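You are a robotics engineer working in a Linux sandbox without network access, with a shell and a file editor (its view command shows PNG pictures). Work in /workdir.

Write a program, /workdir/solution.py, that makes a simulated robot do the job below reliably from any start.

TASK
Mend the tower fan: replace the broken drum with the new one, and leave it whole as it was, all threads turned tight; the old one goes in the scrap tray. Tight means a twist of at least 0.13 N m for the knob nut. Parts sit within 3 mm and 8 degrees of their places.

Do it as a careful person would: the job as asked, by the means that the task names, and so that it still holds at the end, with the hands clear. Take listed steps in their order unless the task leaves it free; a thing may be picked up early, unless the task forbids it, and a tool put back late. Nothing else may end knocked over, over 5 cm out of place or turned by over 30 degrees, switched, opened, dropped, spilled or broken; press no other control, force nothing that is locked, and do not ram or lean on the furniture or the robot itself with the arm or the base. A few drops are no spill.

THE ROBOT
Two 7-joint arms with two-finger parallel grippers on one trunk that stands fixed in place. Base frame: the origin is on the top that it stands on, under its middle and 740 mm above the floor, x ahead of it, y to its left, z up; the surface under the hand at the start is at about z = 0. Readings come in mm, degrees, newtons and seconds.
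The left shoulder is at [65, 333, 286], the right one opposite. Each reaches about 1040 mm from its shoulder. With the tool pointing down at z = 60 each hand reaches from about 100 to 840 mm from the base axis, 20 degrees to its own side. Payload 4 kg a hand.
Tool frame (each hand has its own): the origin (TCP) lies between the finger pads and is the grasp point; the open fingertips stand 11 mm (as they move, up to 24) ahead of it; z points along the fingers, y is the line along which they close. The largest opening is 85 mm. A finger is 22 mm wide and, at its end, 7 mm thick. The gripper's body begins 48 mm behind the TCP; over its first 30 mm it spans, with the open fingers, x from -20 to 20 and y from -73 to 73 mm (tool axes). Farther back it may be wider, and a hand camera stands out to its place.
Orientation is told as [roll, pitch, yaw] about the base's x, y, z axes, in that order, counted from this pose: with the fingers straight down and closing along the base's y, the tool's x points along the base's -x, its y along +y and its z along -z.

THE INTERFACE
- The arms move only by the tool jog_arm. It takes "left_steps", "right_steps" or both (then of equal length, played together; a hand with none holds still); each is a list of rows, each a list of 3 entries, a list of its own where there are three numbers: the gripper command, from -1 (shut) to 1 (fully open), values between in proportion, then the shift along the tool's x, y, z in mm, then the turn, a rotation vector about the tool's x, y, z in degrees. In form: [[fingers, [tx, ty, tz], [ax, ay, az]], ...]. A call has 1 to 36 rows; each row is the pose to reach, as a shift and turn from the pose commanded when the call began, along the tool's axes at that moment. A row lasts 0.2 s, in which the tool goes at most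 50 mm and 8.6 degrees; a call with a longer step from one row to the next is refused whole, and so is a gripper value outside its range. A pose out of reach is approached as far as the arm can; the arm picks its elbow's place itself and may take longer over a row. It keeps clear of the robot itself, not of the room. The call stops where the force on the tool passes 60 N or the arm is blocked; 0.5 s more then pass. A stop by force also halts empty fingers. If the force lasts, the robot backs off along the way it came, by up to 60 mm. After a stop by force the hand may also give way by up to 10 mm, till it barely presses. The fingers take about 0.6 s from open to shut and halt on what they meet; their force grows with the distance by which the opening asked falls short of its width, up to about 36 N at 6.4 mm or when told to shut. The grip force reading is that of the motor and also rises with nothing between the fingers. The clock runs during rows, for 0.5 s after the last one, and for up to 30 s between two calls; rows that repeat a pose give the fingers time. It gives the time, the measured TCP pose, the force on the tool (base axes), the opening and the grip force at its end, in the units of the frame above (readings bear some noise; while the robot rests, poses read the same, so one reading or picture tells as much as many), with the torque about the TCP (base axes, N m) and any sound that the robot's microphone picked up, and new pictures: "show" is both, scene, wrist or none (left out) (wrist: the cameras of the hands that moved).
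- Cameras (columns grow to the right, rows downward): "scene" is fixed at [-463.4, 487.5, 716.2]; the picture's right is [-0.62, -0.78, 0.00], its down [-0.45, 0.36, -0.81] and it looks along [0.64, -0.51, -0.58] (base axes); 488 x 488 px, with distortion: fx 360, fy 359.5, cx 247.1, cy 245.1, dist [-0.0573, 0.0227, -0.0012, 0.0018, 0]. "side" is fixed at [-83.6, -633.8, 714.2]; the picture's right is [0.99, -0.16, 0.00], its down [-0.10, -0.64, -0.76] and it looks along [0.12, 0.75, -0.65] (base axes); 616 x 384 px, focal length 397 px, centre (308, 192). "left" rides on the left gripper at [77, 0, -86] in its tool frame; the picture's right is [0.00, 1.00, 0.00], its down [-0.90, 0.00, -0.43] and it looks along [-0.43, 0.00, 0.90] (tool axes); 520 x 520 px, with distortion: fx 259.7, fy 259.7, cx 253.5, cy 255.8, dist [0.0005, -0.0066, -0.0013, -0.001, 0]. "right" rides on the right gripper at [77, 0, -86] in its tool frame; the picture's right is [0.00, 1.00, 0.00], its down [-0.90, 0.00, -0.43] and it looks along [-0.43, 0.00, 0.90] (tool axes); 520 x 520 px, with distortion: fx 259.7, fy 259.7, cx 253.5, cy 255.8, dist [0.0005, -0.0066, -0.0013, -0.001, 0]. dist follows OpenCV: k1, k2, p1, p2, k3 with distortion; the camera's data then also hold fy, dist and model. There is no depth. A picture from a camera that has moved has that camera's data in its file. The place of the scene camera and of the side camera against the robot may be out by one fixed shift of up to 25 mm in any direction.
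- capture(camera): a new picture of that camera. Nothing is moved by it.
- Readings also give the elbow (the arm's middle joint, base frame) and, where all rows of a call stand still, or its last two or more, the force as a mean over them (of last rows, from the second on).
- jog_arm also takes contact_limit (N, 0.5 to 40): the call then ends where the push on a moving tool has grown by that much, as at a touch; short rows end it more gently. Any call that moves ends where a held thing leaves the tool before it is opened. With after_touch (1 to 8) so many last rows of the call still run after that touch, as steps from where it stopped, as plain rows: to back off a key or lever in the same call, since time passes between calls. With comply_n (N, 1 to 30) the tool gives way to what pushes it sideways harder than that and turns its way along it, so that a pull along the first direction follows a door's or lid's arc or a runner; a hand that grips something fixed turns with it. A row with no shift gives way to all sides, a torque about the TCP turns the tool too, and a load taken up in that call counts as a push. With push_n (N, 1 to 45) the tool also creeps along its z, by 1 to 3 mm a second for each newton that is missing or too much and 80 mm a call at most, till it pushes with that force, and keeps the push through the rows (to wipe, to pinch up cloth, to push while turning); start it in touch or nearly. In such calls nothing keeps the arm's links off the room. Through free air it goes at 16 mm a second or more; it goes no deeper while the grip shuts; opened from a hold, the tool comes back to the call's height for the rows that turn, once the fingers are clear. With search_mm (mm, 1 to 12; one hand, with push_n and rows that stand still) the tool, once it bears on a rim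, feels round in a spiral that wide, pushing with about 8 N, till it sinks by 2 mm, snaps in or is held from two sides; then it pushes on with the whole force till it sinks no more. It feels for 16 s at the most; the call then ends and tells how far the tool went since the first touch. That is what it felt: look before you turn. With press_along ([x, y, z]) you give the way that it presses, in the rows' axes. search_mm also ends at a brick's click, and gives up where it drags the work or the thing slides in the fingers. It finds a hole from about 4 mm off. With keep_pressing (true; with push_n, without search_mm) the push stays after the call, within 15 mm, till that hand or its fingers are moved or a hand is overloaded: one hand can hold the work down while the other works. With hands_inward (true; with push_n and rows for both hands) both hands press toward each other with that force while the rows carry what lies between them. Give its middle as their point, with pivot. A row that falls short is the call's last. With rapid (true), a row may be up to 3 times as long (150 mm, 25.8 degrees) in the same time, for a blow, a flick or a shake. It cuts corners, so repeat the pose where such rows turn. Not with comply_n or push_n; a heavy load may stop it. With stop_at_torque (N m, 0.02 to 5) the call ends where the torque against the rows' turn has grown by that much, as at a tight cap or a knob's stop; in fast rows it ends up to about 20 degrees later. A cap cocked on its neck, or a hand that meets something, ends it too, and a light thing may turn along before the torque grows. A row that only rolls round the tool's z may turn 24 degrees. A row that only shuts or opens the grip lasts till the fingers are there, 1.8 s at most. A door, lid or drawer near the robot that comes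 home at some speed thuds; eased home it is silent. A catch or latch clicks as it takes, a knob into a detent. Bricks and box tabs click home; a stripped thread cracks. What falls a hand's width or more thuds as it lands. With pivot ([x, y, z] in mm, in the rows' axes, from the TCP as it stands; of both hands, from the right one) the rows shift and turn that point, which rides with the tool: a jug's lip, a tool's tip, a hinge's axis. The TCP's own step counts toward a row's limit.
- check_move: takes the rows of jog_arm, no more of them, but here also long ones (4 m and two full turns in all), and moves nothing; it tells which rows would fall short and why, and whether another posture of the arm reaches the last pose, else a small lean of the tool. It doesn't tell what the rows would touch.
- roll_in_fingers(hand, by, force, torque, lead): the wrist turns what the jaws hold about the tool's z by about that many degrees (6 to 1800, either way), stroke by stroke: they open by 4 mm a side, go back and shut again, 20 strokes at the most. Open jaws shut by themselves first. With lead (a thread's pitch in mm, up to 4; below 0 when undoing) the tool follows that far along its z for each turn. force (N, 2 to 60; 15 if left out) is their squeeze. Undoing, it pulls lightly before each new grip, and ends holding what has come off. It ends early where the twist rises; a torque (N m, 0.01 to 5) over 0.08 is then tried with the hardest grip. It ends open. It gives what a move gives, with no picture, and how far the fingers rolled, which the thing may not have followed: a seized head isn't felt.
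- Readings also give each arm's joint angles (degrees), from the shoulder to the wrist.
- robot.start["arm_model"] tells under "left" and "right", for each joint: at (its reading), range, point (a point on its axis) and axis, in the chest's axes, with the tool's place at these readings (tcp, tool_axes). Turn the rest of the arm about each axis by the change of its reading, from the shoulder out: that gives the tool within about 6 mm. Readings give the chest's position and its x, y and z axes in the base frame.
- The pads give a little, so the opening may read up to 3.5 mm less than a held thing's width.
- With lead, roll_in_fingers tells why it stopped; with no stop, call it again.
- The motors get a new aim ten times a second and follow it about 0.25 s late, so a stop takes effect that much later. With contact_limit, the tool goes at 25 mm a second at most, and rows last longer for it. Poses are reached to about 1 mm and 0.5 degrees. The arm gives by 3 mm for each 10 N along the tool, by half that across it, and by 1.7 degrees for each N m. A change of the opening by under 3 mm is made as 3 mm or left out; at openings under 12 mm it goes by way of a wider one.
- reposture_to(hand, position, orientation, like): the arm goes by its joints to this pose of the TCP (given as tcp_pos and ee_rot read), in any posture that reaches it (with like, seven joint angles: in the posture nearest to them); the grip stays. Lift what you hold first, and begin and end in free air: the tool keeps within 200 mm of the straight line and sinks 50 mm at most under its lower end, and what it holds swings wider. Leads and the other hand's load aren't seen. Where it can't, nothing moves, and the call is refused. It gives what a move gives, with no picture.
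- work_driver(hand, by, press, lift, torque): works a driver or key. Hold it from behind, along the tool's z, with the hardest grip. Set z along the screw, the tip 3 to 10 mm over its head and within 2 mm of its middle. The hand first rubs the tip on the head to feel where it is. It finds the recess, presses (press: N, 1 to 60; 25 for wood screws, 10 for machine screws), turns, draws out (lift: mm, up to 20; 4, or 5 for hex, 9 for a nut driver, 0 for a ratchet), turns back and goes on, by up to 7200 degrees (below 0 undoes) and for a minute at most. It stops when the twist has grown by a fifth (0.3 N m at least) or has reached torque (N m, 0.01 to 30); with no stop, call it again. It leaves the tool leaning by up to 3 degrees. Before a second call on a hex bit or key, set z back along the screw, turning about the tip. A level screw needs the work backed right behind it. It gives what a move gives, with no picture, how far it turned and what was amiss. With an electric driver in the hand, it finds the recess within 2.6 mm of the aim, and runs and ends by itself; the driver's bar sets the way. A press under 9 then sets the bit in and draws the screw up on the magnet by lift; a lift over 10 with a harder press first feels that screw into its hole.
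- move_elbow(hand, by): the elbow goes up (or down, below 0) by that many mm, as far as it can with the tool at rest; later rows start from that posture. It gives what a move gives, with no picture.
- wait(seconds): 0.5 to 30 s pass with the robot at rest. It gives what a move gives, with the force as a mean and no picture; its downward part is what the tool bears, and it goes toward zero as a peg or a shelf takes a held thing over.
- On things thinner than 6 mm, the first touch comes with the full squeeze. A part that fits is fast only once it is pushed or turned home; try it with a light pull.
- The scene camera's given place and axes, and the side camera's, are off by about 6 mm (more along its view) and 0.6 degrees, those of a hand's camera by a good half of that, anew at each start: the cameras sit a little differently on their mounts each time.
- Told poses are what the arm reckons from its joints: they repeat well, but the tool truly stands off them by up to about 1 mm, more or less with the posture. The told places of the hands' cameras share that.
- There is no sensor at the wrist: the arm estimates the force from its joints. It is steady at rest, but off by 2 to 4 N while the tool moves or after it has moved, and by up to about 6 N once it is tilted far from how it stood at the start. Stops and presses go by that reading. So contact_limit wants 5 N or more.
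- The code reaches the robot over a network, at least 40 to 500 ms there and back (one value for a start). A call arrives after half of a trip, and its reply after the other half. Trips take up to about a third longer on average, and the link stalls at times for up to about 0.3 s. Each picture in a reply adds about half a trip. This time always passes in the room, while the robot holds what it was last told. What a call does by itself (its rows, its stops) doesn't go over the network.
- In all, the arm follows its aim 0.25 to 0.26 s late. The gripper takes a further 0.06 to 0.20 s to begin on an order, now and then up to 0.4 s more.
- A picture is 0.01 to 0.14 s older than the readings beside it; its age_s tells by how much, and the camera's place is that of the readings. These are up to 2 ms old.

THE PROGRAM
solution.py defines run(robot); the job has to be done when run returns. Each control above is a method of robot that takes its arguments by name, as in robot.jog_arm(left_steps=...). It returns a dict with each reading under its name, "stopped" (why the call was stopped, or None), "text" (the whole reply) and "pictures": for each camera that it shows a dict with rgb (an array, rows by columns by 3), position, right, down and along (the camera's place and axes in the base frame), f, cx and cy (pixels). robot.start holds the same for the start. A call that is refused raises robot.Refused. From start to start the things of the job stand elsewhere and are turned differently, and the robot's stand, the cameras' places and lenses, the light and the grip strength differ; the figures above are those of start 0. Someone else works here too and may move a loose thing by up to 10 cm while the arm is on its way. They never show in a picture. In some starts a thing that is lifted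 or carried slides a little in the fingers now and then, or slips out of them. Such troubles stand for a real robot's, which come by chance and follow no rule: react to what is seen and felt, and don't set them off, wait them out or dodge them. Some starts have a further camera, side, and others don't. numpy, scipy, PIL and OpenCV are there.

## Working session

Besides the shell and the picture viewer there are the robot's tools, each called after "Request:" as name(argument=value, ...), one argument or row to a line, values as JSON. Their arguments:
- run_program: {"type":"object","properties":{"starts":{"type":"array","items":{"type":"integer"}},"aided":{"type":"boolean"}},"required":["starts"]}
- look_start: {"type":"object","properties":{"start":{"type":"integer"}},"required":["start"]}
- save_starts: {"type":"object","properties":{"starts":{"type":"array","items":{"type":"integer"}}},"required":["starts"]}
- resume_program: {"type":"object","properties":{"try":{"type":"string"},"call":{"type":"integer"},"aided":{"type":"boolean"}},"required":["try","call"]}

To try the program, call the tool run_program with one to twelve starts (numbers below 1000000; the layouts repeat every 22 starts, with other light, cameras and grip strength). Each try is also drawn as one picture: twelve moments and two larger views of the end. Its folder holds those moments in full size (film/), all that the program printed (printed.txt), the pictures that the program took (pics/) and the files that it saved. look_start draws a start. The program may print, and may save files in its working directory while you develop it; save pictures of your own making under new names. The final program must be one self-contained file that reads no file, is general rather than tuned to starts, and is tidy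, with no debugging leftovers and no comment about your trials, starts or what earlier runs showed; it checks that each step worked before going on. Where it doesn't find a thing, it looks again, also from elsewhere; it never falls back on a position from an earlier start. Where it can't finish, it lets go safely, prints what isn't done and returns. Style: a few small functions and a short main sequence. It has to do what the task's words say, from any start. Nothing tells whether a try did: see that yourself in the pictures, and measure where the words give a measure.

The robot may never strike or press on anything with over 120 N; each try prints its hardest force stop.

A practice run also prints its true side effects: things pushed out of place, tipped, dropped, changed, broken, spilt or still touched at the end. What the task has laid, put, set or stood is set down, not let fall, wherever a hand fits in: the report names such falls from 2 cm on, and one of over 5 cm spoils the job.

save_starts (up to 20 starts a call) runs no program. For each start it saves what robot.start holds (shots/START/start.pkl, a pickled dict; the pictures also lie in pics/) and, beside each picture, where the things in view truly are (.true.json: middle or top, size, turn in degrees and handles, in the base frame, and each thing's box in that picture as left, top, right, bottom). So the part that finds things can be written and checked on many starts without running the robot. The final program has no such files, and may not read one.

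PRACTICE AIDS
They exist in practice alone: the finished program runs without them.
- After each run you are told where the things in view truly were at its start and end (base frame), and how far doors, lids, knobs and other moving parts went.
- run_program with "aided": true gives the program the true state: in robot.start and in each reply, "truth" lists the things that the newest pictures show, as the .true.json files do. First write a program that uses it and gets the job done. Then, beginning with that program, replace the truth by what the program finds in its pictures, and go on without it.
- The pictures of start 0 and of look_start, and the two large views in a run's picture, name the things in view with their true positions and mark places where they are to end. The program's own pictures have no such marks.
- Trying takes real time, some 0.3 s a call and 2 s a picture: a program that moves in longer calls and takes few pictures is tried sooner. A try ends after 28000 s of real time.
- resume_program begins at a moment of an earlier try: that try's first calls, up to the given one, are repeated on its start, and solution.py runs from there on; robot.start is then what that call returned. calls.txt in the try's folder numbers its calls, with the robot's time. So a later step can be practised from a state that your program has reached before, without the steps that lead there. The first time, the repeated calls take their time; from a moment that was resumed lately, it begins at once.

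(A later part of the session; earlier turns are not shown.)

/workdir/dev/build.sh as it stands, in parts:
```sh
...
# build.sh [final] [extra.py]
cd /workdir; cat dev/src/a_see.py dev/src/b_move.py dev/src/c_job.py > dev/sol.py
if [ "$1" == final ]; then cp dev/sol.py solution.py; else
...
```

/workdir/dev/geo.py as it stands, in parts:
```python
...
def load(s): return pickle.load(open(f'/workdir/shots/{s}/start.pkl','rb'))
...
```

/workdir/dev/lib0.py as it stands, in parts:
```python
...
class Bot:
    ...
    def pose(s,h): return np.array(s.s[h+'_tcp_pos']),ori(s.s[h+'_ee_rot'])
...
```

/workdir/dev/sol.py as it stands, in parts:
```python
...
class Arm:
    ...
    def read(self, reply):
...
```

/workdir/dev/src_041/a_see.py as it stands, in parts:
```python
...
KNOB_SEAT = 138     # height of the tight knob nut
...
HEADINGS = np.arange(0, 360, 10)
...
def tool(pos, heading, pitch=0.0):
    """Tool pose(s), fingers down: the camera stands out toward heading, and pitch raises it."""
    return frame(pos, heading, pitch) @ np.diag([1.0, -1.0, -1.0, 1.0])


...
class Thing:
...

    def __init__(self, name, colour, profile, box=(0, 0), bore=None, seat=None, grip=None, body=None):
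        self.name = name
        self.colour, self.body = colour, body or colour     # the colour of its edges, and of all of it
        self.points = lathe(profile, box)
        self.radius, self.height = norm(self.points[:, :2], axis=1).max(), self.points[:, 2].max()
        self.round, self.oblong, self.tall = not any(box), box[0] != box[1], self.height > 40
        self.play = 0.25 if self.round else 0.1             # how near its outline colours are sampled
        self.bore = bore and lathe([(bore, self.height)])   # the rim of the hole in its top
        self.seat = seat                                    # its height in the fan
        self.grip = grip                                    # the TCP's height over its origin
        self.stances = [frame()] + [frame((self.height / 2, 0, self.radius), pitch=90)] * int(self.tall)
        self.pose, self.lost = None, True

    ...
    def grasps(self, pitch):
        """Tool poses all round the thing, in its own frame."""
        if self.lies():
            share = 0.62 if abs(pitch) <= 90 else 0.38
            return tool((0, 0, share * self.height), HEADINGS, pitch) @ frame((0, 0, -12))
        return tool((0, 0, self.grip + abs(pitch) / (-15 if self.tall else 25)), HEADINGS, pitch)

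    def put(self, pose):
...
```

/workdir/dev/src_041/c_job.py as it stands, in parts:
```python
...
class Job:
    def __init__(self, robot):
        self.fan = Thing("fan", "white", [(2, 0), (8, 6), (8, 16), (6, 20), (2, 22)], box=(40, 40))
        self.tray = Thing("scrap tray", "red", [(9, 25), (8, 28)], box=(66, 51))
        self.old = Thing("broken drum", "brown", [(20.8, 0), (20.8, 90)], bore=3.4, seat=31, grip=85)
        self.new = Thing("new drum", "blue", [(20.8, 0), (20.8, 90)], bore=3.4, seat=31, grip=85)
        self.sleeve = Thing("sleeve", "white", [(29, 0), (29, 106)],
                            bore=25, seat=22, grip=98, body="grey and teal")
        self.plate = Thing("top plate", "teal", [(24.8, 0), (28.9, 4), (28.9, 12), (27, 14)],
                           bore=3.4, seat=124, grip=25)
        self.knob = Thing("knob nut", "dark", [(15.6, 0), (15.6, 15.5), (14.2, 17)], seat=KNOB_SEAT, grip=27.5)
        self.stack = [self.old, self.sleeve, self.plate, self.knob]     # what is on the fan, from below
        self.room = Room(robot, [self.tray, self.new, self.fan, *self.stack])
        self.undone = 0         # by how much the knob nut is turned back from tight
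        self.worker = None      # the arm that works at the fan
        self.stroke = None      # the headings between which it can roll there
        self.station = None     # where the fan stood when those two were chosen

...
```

View /workdir/runs/041_start141/film.png

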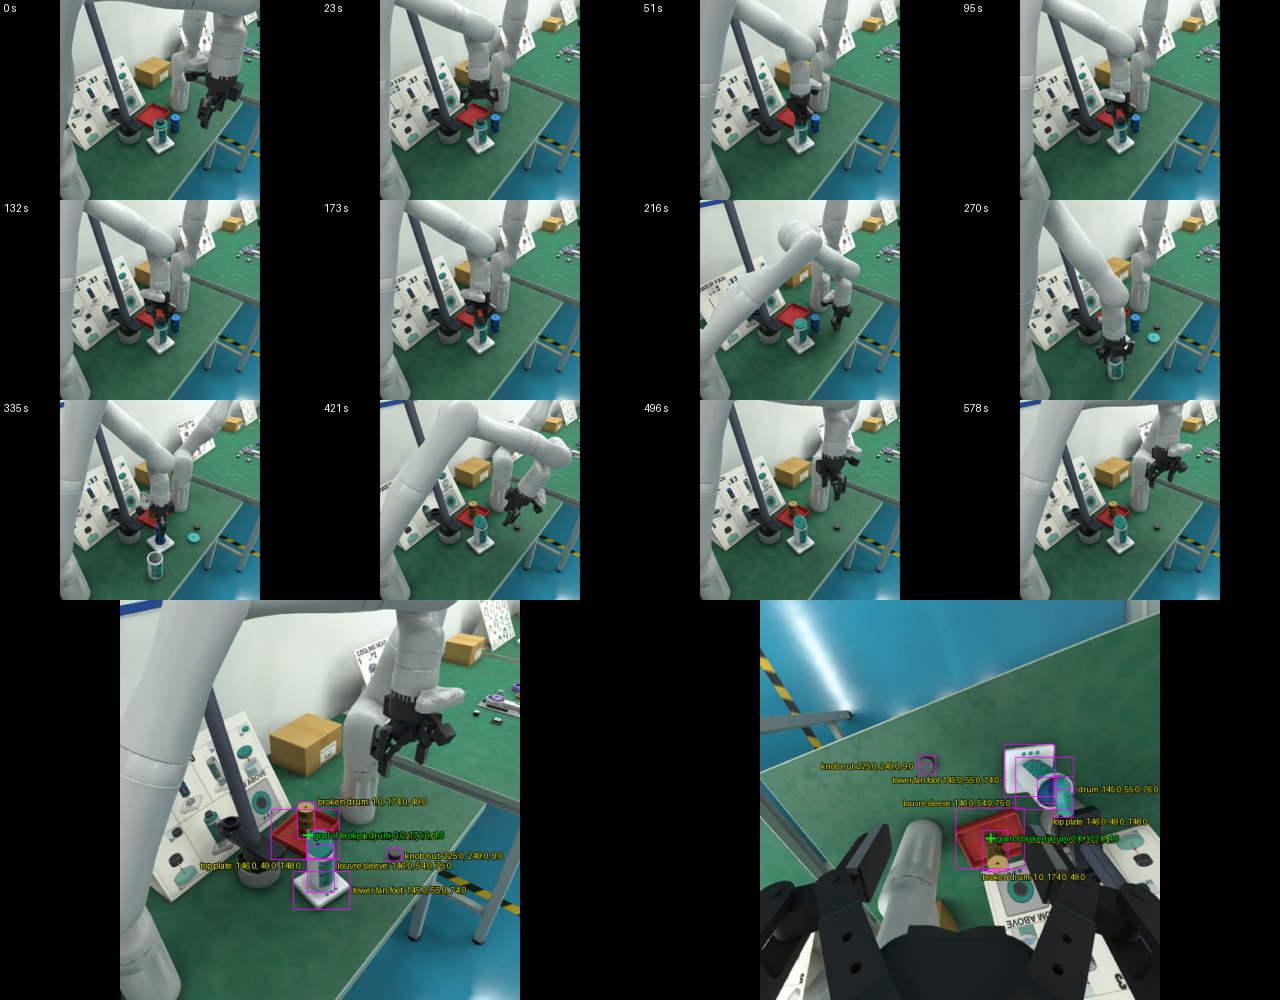

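```bash
cd /workdir; ls runs/041_start141/pics | tail -60 | tr '\n' ' '; cat runs/041_start141/printed.txt; sed -n '235,290p' runs/041_start141/calls.txt | tr '\n' ';'; cat dev/mont.py | head -30
```

```text
316_right.json 316_right.png 319_right.json 319_right.png 322_right.json 322_right.png 326_right.json 326_right.png 329_right.json 329_right.png 332_right.json 332_right.png 333_scene.json 333_scene.png 334_right.json 334_right.png 335_left.json 335_left.png 336_side.json 336_side.png 339_right.json 339_right.png 342_right.json 342_right.png 345_right.json 345_right.png 348_right.json 348_right.png 352_right.json 352_right.png 356_right.json 356_right.png 359_right.json 359_right.png 362_right.json 362_right.png 363_scene.json 363_scene.png 364_right.json 364_right.png 365_left.json 365_left.png 366_side.json 366_side.png 369_right.json 369_right.png 372_right.json 372_right.png 375_right.json 375_right.png 378_right.json 378_right.png 381_right.json 381_right.png 384_right.json 384_right.png 388_right.json 388_right.png 391_left.json 391_left.png Trouble: the top plate has slipped out of the fingers
Trouble: the top plate isn't where it was
Trouble: the top plate is not to be found
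Trouble: the top plate is not to be found
Trouble: the top plate is not to be found
Trouble: the top plate is not to be found
Not done: put back the top plate, screw the knob nut tight, check the scrap tray
235 418.0 s move_elbow;236 418.2 s capture;237 420.4 s jog_arm;238 420.6 s capture;239 420.9 s capture;240 421.2 s capture;241 421.6 s capture;242 424.2 s check_move;243 426.4 s jog_arm;244 426.6 s capture;245 428.6 s check_move;246 429.9 s jog_arm;247 430.1 s capture;248 432.3 s check_move;249 434.4 s jog_arm;250 434.6 s capture;251 436.8 s check_move;252 438.4 s jog_arm;253 438.6 s capture;254 440.5 s check_move;255 444.0 s jog_arm;256 445.6 s move_elbow;257 445.8 s capture;258 447.7 s check_move;259 449.6 s jog_arm;260 449.8 s capture;261 452.3 s check_move;262 453.8 s jog_arm;263 453.9 s capture;264 455.9 s check_move;265 457.7 s jog_arm;266 457.9 s capture;267 459.3 s capture;268 459.7 s capture;269 460.0 s capture;270 460.4 s capture;271 463.1 s check_move;272 464.8 s jog_arm;273 465.0 s capture;274 466.8 s check_move;275 468.1 s jog_arm;276 468.3 s capture;277 470.4 s check_move;278 473.1 s jog_arm;279 473.3 s capture;280 475.2 s check_move;281 476.7 s jog_arm;282 476.9 s capture;283 478.6 s check_move;284 480.8 s jog_arm;285 481.0 s capture;286 482.8 s check_move;287 485.7 s jog_arm;288 485.9 s capture;289 487.7 s check_move;290 489.7 s jog_arm;import sys,cv2,numpy as np
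# usage: mont.py out cols scale x0,y0,x1,y1|- files...
out,cols,sc,crop=sys.argv[1],int(sys.argv[2]),float(sys.argv[3]),sys.argv[4]
ims=[]
for f in sys.argv[5:]:
    im=cv2.imread(f)
    if crop!='-':
        a=list(map(int,crop.split(','))); im=im[a[1]:a[3],a[0]:a[2]]
    im=cv2.resize(im,None,fx=sc,fy=sc,interpolation=cv2.INTER_CUBIC if sc>=1 else cv2.INTER_AREA)
    cv2.putText(im,f.split('/')[-1][:-4][-22:],(3,14),0,0.45,(0,255,255),1); ims.append(im)
H=max(i.shape[0] for i in ims);W=max(i.shape[1] for i in ims)
ims=[np.pad(i,((0,H-i.shape[0]),(0,W-i.shape[1]),(0,0))) for i in ims]
while len(ims)%cols: ims.append(ims[0]*0)
cv2.imwrite(out,np.vstack([np.hstack(ims[i:i+cols]) for i in range(0,len(ims),cols)]))
```

```bash
cd /workdir; sed -n '205,240p' runs/041_start141/calls.txt | tr '\n' ';'; ls runs/041_start141/pics/*.png | sed 's/.*\///' | awk -F_ '$1>=235 && $1<=285' | tr '\n' ' '
```

```text
205 378.9 s jog_arm;206 380.1 s check_move;207 382.6 s jog_arm;208 382.7 s capture;209 384.0 s jog_arm;210 385.9 s jog_arm;211 386.8 s jog_arm;212 387.0 s capture;213 387.3 s capture;214 387.6 s capture;215 388.0 s capture;216 389.2 s check_move;217 390.9 s jog_arm;218 391.0 s capture;219 393.6 s check_move;220 394.9 s jog_arm;221 395.1 s capture;222 396.8 s check_move;223 398.3 s jog_arm;224 398.5 s capture;225 400.1 s check_move;226 402.0 s jog_arm;227 402.2 s capture;228 404.1 s check_move;229 405.6 s jog_arm;230 405.8 s capture;231 408.8 s check_move;232 412.6 s jog_arm;233 412.8 s check_move;234 416.5 s jog_arm;235 418.0 s move_elbow;236 418.2 s capture;237 420.4 s jog_arm;238 420.6 s capture;239 420.9 s capture;240 421.2 s capture;237_right.png 239_right.png 243_right.png 247_scene.png 248_right.png 249_left.png 250_side.png 253_right.png 256_right.png 259_right.png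 262_right.png 265_right.png 272_right.png 274_scene.png 275_right.png 276_left.png 277_side.png 280_right.png 283_right.png 
```

```bash
cd /workdir; P=runs/041_start141/pics; python3 dev/mont.py /tmp/m.png 4 0.62 - $P/237_right.png $P/239_right.png $P/243_right.png $P/247_scene.png $P/248_right.png $P/250_side.png $P/253_right.png $P/256_right.png $P/259_right.png $P/262_right.png $P/265_right.png $P/272_right.png; for n in 237 239 243 248 253 272; do python3 -c "
import json;d=json.load(open('$P/${n}_right.json'));print($n,d.get('position'),d.get('time'))"; done
```

```text
237 [189.5, 225.1, 109.9] None
239 [189.7, 225.2, 110.9] None
243 [69.5, 44.5, 279.3] None
248 [70.1, 45.7, 271.9] None
253 [68.2, 41.8, 405.9] None
272 [326.8, 158.1, 134.8] None
```

View /tmp/m.png

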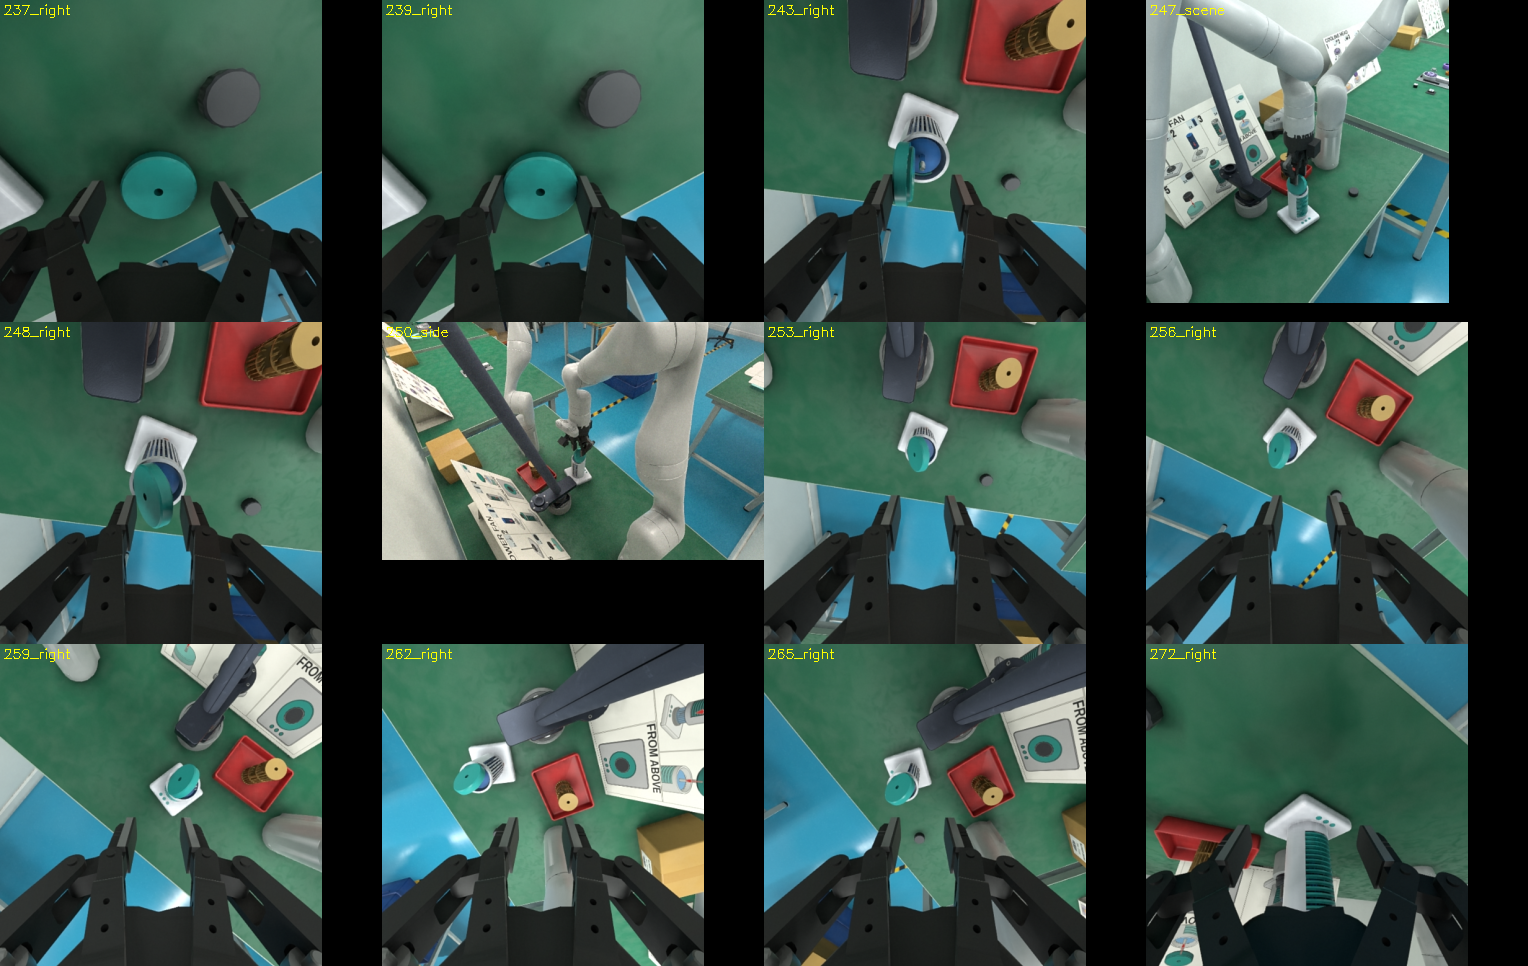

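```bash
cd /workdir; grep -H "slipped" runs/*/printed.txt | sed 's/runs\///; s/\/printed.txt//' ; python3 - <<'E'
import glob,re,numpy as np,collections
out=collections.defaultdict(list); n=collections.Counter()
for d in sorted(glob.glob('runs/0[1-4]*_start*')):
    try: L=open(d+'/log.txt').read().split('\n')
    except: continue
    last=None
    for l in L:
        m=re.search(r"#(\d+) = (hold|watch_slide) (.*?) \[(.*?)\] y.*inhand \[(.*?)\] y\S+ t(\S+)",l)
        if m:
            z=np.array(eval(m[5]))
            if m[2]=='hold': last=z; n[m[3]]+=1
            elif last is not None:
                s=np.linalg.norm(z-last)
                if s>1.5: out[m[3]].append((d[5:],int(m[1]),round(s,1)))
                last=z
print(n)
for k,v in out.items(): print(k,len(v),v)
E
```

```text
019_start52:Trouble: the top plate has slipped out of the fingers
019_start65:Trouble: the broken drum has slipped out of the fingers
022_start11:Trouble: the new drum has slipped out of the fingers
028_start100:Trouble: the sleeve has slipped out of the fingers
028_start102:Trouble: the sleeve has slipped out of the fingers
028_start90:Trouble: the sleeve has slipped out of the fingers
028_start91:Trouble: the sleeve has slipped out of the fingers
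028_start92:Trouble: the new drum has slipped out of the fingers
028_start93:Trouble: the new drum has slipped out of the fingers
028_start94:Trouble: the new drum has slipped out of the fingers
028_start95:Trouble: the knob nut has slipped out of the fingers
028_start96:Trouble: the sleeve has slipped out of the fingers
028_start97:Trouble: the sleeve has slipped out of the fingers
028_start98:Trouble: the knob nut has slipped out of the fingers
028_start99:Trouble: the sleeve has slipped out of the fingers
030_start108:Trouble: the top plate has slipped out of the fingers
031_start1007:Trouble: the knob nut has slipped out of the fingers
032_start100:Trouble: the knob nut has slipped out of the fingers
032_start102:Trouble: the knob nut has slipped out of the fingers
032_start102:Trouble: the broken drum has slipped out of the fingers
032_start91:Trouble: the knob nut has slipped out of the fingers
032_start93:Trouble: the knob nut has slipped out of the fingers
032_start95:Trouble: the knob nut has slipped out of the fingers
032_start97:Trouble: the knob nut has slipped out of the fingers
033_start117:Trouble: the top plate has slipped out of the fingers
033_start117:Trouble: the knob nut has slipped out of the fingers
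041_start141:Trouble: the top plate has slipped out of the fingers
041_start144:Trouble: the top plate has slipped out of the fingers
Counter({'sleeve': 233, 'knob nut': 218, 'top plate': 201, 'broken drum': 177, 'new drum': 168})
sleeve 32 [('019_start47', 160, np.float64(6.0)), ('019_start55', 136, np.float64(3.6)), ('019_start55', 221, np.float64(2.7)), ('019_start60', 119, np.float64(2.5)), ('019_start60', 122, np.float64(2.1)), ('019_start64', 256, np.float64(6.5)), ('023_start67', 126, np.float64(6.1)), ('023_start68', 132, np.float64(5.7)), ('023_start68', 224, np.float64(2.7)), ('023_start70', 136, np.float64(2.8)), ('025_start81', 132, np.float64(6.7)), ('025_start85', 128, np.float64(4.5)), ('027_start1005', 129, np.float64(2.5)), ('027_start1006', 130, np.float64(4.1)), ('027_start1007', 131, np.float64(5.6)), ('027_start1011', 255, np.float64(2.9)), ('028_start102', 124, np.float64(1.9)), ('028_start102', 622, np.float64(1.7)), ('028_start90', 234, np.float64(3.2)), ('028_start93', 130, np.float64(5.1)), ('028_start93', 296, np.float64(7.7)), ('028_start98', 231, np.float64(4.8)), ('030_start1007', 213, np.float64(3.1)), ('030_start105', 127, np.float64(4.5)), ('030_start109', 179, np.float64(6.3)), ('031_start1007', 127, np.float64(6.5)), ('031_start90', 215, np.float64(3.8)), ('032_start102', 155, np.float64(9.5)), ('032_start93', 211, np.float64(2.9)), ('036_start116', 224, np.float64(1.6)), ('036_start116', 229, np.float64(4.8)), ('036_start138', 161, np.float64(9.6))]
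new drum 17 [('019_start47', 219, np.float64(2.3)), ('019_start47', 238, np.float64(3.8)), ('019_start47', 256, np.float64(2.2)), ('019_start47', 278, np.float64(1.6)), ('019_start59', 180, np.float64(2.3)), ('019_start59', 184, np.float64(2.7)), ('022_start7', 54, np.float64(3.1)), ('024_start11', 72, np.float64(2.8)), ('024_start11', 118, np.float64(7.3)), ('024_start7', 142, np.float64(1.7)), ('027_start1005', 190, np.float64(1.8)), ('027_start1016', 194, np.float64(1.8)), ('027_start83', 191, np.float64(4.3)), ('028_start102', 188, np.float64(5.1)), ('028_start93', 248, np.float64(2.1)), ('028_start93', 271, np.float64(3.1)), ('028_start98', 215, np.float64(5.3))]
knob nut 5 [('019_start52', 157, np.float64(2.3)), ('019_start52', 177, np.float64(2.0)), ('019_start54', 314, np.float64(1.9)), ('019_start57', 158, np.float64(5.7)), ('027_start1016', 256, np.float64(2.0))]
broken drum 15 [('019_start55', 176, np.float64(2.0)), ('019_start57', 210, np.float64(4.0)), ('019_start64', 211, np.float64(4.2)), ('023_start66', 159, np.float64(3.1)), ('023_start68', 151, np.float64(5.1)), ('023_start77', 145, np.float64(1.8)), ('025_start79', 169, np.float64(2.3)), ('025_start81', 150, np.float64(4.0)), ('027_start1006', 148, np.float64(4.0)), ('028_start92', 149, np.float64(2.2)), ('030_start108', 229, np.float64(4.1)), ('031_start105', 163, np.float64(5.5)), ('032_start91', 203, np.float64(2.9)), ('032_start95', 212, np.float64(3.5)), ('036_start130', 220, np.float64(5.4))]
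top plate 7 [('023_start70', 117, np.float64(4.7)), ('023_start74', 151, np.float64(8.7)), ('023_start77', 109, np.float64(1.8)), ('027_start1006', 210, np.float64(1.7)), ('030_start104', 245, np.float64(6.6)), ('032_start93', 109, np.float64(2.1)), ('036_start138', 252, np.float64(1.9))]
```

```bash
cd /workdir; ls runs | sed 's/_start.*//' | sort | uniq -c | awk '{printf "%s:%s ",$2,$1}'
```

```text
003:1 004:1 005:1 006:1 007:1 008:1 009:1 010:1 011:1 012:1 013:1 014:4 015:2 016:4 017:12 018:12 019:12 020:1 021:1 022:8 023:12 024:8 025:12 027:12 028:12 029:8 030:12 031:8 032:6 033:12 034:2 036:12 037:1 038:1 039:1 040:3 041:12 
```

```bash
cd /workdir; for r in 019_start52 030_start108 031_start1007; do echo == $r; grep -B4 -A40 -m1 "TROUBLE.*slipped" runs/$r/log.txt | grep -E "TROUBLE|= sight (top|knob)|= hold |= watch|> fell|> fit_on|> hold_over|jog_" | cut -c1-170 | head -12; done; python3 - <<'E'
import glob,re,numpy as np
h=[];hb=[];k=[]
for d in sorted(glob.glob('runs/0[34]*_start*')):
    try: L=open(d+'/log.txt').read().split('\n')
    except: continue
    st=None
    for l in L:
        if '> fit_on' in l: st='fan'
        if '> set_down' in l: st='bench'
        m=re.search(r"= lower top plate (\S+)",l)
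        if m: (h if st=='fan' else hb).append(float(m[1]))
print('fan',sorted(h)); print('bench',np.percentile(hb,[0,10,50,90,100]))
E
```

```text
== 019_start52
 406.4 #209    jog_ r 3  ([-0.2, -0.1, -44.1], [0.0, 0.0, -0.0]) -> [20.0, 175.7, 193.5] [-0.2, 0.1, 54.5] F [-0.2, 1.4, -0.7] Tz 0.05 w 57.6 q [83, 34, -19, 83, 12, 65, 
 406.4 #209 > hold_over right on_bench
 413.8 #211    jog_ r 9  ([18.1, -233.4, 119.0], [-0.0, 0.0, 12.0]) -> [199.9, 24.6, 75.3] [-0.1, 0.0, 42.1] F [0.4, 1.0, 1.0] Tz 0.17 w 37.1 q [58, 31, -13, 117, 13, 33,
 413.8 #211 ! TROUBLE in hold_over the top plate has slipped out of the fingers
 415.3 #212    jog_ r 1  ([0.0, 0.0, 0.0], [0.0, 0.0, 0.0]) -> [199.9, 24.6, 75.1] [0.0, 0.0, 42.0] F [0.1, 1.6, -0.4] Tz 0.12 w 61.4 q [58, 31, -14, 117, 13, 33, 141]  
 417.1 #213    jog_ r 5  ([-0.0, -0.1, -99.8], [-0.0, 0.0, 0.0]) -> [199.5, 23.7, 175.4] [0.0, -0.1, 42.0] F [-0.9, 0.2, 2.0] Tz 0.16 w 61.4 q [54, 20, -19, 110, 8, 51, 1
 423.7 #219    jog_ r 5  ([-5.2, 11.2, -144.8], [0.0, 0.0, 2.0]) -> [196.4, 36.0, 320.6] [0.1, 0.1, 39.9] F [-0.5, 1.9, 1.7] Tz 0.08 w 61.4 q [54, 13, -19, 90, 4, 78, 146
 423.7 #220 = sight top plate True [191.8, 35.4, 0.0] y60.0 t0.0 TRUE [193.0, 38.0] z0.0 y-21.0 t0 cpu 0.1
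 432.2 #222    jog_ r 7  ([3.5, 2.2, 225.2], [0.0, -0.0, -10.0]) -> [191.8, 36.3, 94.8] [0.0, 0.2, 50.1] F [-1.8, 2.0, 2.8] Tz 0.0 w 81.6 q [56, 30, -19, 114, 15, 38, 145
 432.2 #223 = sight top plate True [192.5, 36.1, 0.0] y60.0 t0.0 TRUE [193.0, 38.0] z0.0 y-21.0 t0 cpu 0.1
 433.8 #224    jog_ r 1  ([-0.7, -0.3, 24.9], [-0.0, -0.0, 0.0]) -> [192.9, 35.8, 70.4] [0.0, 0.1, 50.0] F [-1.8, 0.9, 1.0] Tz 0.23 w 81.6 q [57, 33, -18, 115, 17, 34, 14
 436.3 #225    jog_ r 9 {'contact_limit': 8} ([-0.0, 0.1, 41.1], [-0.0, -0.0, -0.0]) -> [192.6, 35.8, 28.5] [0.0, 0.1, 50.0] F [0.0, 1.4, 2.0] Tz 0.22 w 81.6 q [59, 38, -
== 030_start108
 546.8 #289 = hold top plate [224.4, 300.4, 0.0] y60.0 t0.0 inhand [-0.4, 0.3, 24.7] y-30.1 t0.2 TRUE [223.0, 299.0] z0.0 y88.0 t0 cpu 0.2
 549.3 #290    jog_ r 4  ([0.2, -0.2, -50.1], [0.0, -0.0, 0.0]) -> [224.3, 300.7, 74.7] [-0.1, -0.1, -150.1] F [0.1, 0.9, -0.1] Tz 0.02 w 0.0 q [75, 59, -1, 53, 1, 68, -4
 549.3 #290 ! TROUBLE in bring the top plate has slipped out of the fingers
 550.8 #291    jog_ r 1  ([0.0, 0.0, 0.0], [0.0, 0.0, 0.0]) -> [224.4, 300.8, 74.6] [-0.1, -0.1, -150.1] F [0.1, 0.9, -0.3] Tz 0.02 w 24.1 q [75, 59, -1, 53, 1, 68, -46] 
 552.8 #292    jog_ r 5  ([-0.1, -0.2, -99.9], [0.0, -0.0, -0.0]) -> [224.1, 300.5, 174.2] [-0.1, -0.1, -150.1] F [1.1, 1.7, -1.0] Tz -0.01 w 24.1 q [75, 54, -1, 45, 1, 8
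 565.7 #298    jog_ r 6  ([-73.2, 56.2, -145.5], [-0.0, 0.0, -40.0]) -> [189.1, 215.2, 321.3] [0.0, 0.0, -109.8] F [0.0, 2.3, 0.1] Tz -0.08 w 24.1 q [72, 36, -11, 53, 6, 
 565.7 #299 = sight top plate True [224.1, 300.9, 0.0] y60.0 t0.0 TRUE [223.0, 299.0] z0.0 y91.0 t0 cpu 0.2
 570.7 #301    jog_ r 8  ([92.4, 3.7, 225.7], [-0.0, 0.0, 40.0]) -> [224.8, 301.1, 94.8] [0.3, -0.1, -150.2] F [-0.2, 0.0, -0.1] Tz 0.06 w 81.7 q [75, 58, -1, 51, 1, 71, 
 570.7 #302 = sight top plate True [223.8, 300.5, 0.0] y60.0 t0.0 TRUE [223.0, 299.0] z0.0 y91.0 t0 cpu 0.1
 573.2 #303    jog_ r 5 {'contact_limit': 8} ([-0.7, 0.2, 24.9], [0.0, 0.0, -0.0]) -> [223.5, 300.6, 68.7] [0.2, 0.0, -150.1] F [-0.2, 0.8, 1.9] Tz 0.09 w 81.7 q [75, 60,
 575.8 #304    jog_ r 9 {'contact_limit': 8} ([0.1, 0.1, 40.3], [0.0, 0.0, -0.0]) -> [223.8, 300.9, 29.4] [-0.3, -0.2, -150.1] F [0.2, 1.6, 0.5] Tz 0.04 w 81.7 q [75, 62,
 576.9 #305    jog_ r 1  ([-0.0, 0.1, 4.1], [-0.0, 0.0, -0.0]) -> [223.9, 300.9, 24.8] [-0.3, -0.2, -150.1] F [0.9, 1.5, 0.5] Tz 0.07 w 81.7 q [75, 62, -1, 55, 1, 62, -46
== 031_start1007
 523.6 #252    jog_ r 4  ([-0.2, 0.2, -50.0], [0.0, 0.0, 0.0]) -> [223.8, 224.8, 76.6] [-0.1, -0.1, 39.7] F [0.2, 0.7, -2.0] Tz 0.23 w 31.6 q [69, 50, -9, 75, 8, 56, 140]
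 523.6 #252 > hold_over right on_fan
 526.8 #254    jog_ r 8  ([95.9, -119.3, -118.4], [-0.0, 0.0, 5.0]) -> [207.5, 130.8, 217.2] [0.0, -11.3, 39.6] F [-1.2, 0.2, -0.4] Tz -0.14 w 0.0 q [71, 23, -8, 97, 12, 
 526.8 #254 ! TROUBLE in hold_over the knob nut has slipped out of the fingers
 528.0 #255    jog_ r 1  ([0.0, 0.0, 0.0], [0.0, 0.0, 0.0]) -> [207.4, 130.6, 217.2] [-0.1, -11.1, 39.6] F [-2.0, 0.4, -1.1] Tz 0.03 w 23.9 q [71, 23, -8, 97, 13, 53, 135
 534.1 #261    jog_ r 3  ([-12.2, 8.2, -102.4], [-0.0, 11.0, -0.0]) -> [196.0, 131.6, 320.4] [0.0, 0.0, 39.9] F [-1.1, 0.7, -1.4] Tz 0.12 w 23.9 q [66, 24, -12, 74, 5, 83
 534.1 #262 = sight knob nut False [211.8, 134.6, 190.2] y-0.6 t11.3 TRUE [214.0, 160.0] z0.0 y-61.0 t0 cpu 0.1
 540.2 #264    jog_ r 14  ([-28.5, -48.8, 28.2], [-22.0, 18.0, 98.0]) -> [249.3, 112.6, 292.4] [-0.1, 25.2, -60.0] F [-1.6, -0.4, -1.4] Tz 0.01 w 23.9 q [56, 17, 6, 95, -
 540.2 #265 = sight knob nut False [211.8, 134.6, 190.2] y-0.6 t11.3 TRUE [214.0, 160.0] z0.0 y-61.0 t0 cpu 0.1
 545.7 #267    jog_ r 10  ([52.9, -88.6, 24.9], [30.0, -0.0, -63.0]) -> [142.9, 119.5, 291.8] [-0.1, 25.1, 10.0] F [0.6, 0.2, -3.2] Tz 0.38 w 23.9 q [61, 31, -8, 74, -17,
 545.7 #268 = sight knob nut False [211.8, 134.6, 190.2] y-0.6 t11.3 TRUE [214.0, 160.0] z0.0 y-61.0 t0 cpu 0.1
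 550.1 #270    jog_ r 8  ([-46.0, -98.0, -52.5], [-11.0, -23.0, 49.0]) -> [223.8, 33.3, 320.2] [0.1, 0.0, -40.1] F [-1.7, -1.9, -0.3] Tz 0.28 w 23.9 q [68, 12, 3, 90, -1,
fan [-1.4, -1.0, -0.9, -0.9, -0.7, -0.7, -0.5, -0.5, -0.5, -0.5, -0.4, -0.4, -0.3, -0.3, -0.3, -0.3, -0.3, -0.3, -0.3, -0.2, -0.2, -0.2, -0.2, -0.2, -0.2, -0.2, -0.2, -0.1, -0.1, -0.1, -0.1, -0.1, -0.1, -0.0, 0.0, -0.0, 0.1, 0.1, 0.2, 0.3, 0.3, 20.1, 20.4]
bench [-4.1 -0.9 -0.2  0.1  0.4]
```

View /workdir/runs/041_start144/film.png

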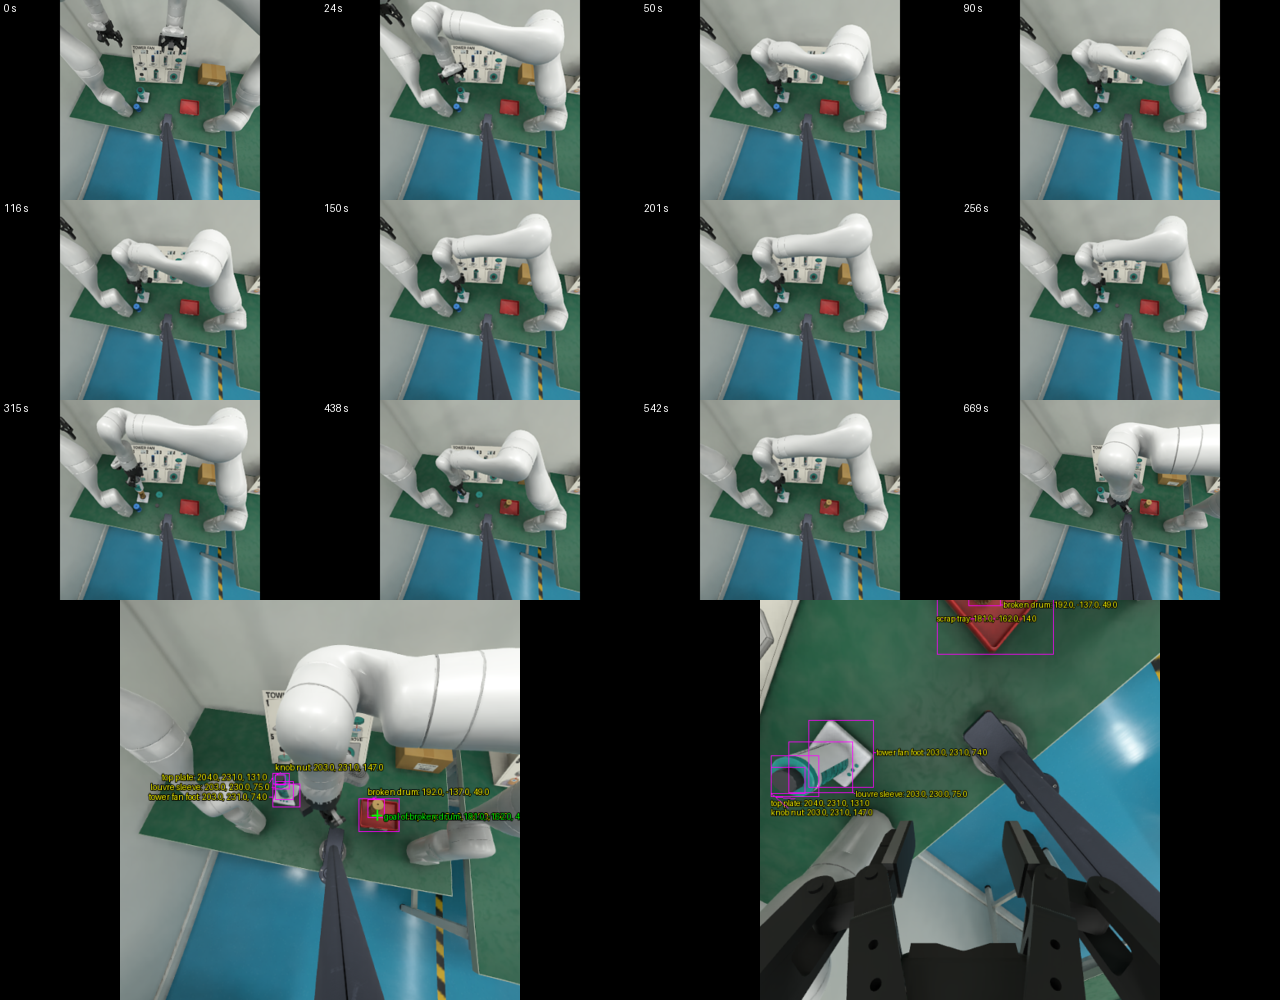

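```bash
cd /workdir
python3 - <<'E'
p='dev/src/a_see.py'; s=open(p).read()
for old,new in [
('''bore=None, seat=None, grip=None, body=None):''','''bore=None, seat=None, grip=None, deeper=0, body=None):'''),
('''        self.grip = grip                                    # the TCP's height over its origin
''','''        self.grip = grip                                    # the TCP's height over its origin
        self.deeper = deeper                                # how much lower the fingers can go on the bench
'''),
('''        return tool((0, 0, self.grip + abs(pitch) / (-15 if self.tall else 25)), HEADINGS, pitch)
''','''        height = self.grip - self.deeper * (self.pose[2, 3] < 10)
        return tool((0, 0, height + abs(pitch) / (-15 if self.tall else 9)), HEADINGS, pitch)
''')]:
    assert old in s; s=s.replace(old,new)
open(p,'w').write(s)
p='dev/src/c_job.py'; s=open(p).read()
for old,new in [
('''bore=3.4, seat=124, grip=25)''','''bore=3.4, seat=124, grip=25, deeper=3)'''),
('''[(15.6, 0), (15.6, 15.5), (14.2, 17)], seat=KNOB_SEAT, grip=27.5)''','''[(15.6, 0), (15.6, 15.5), (14.2, 17)],
                          seat=KNOB_SEAT, grip=27.5, deeper=1.5)''')]:
    assert old in s; s=s.replace(old,new)
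open(p,'w').write(s)
E
awk 'length>118' dev/src/*.py; grep -n "\.grip\b" dev/src/c_job.py | grep -v "arm.grip"; dev/build.sh
```

```text
337:        arm.settle(tool(part.pose[:3, 3] + (0, 0, part.grip), bearing(arm.pose[:3, 1]) + 90), 1.2)
411:        grasp = tool((0, 0, self.knob.grip), heading - bearing(self.knob.pose[:3, 0]))
1245 dev/sol.py
```

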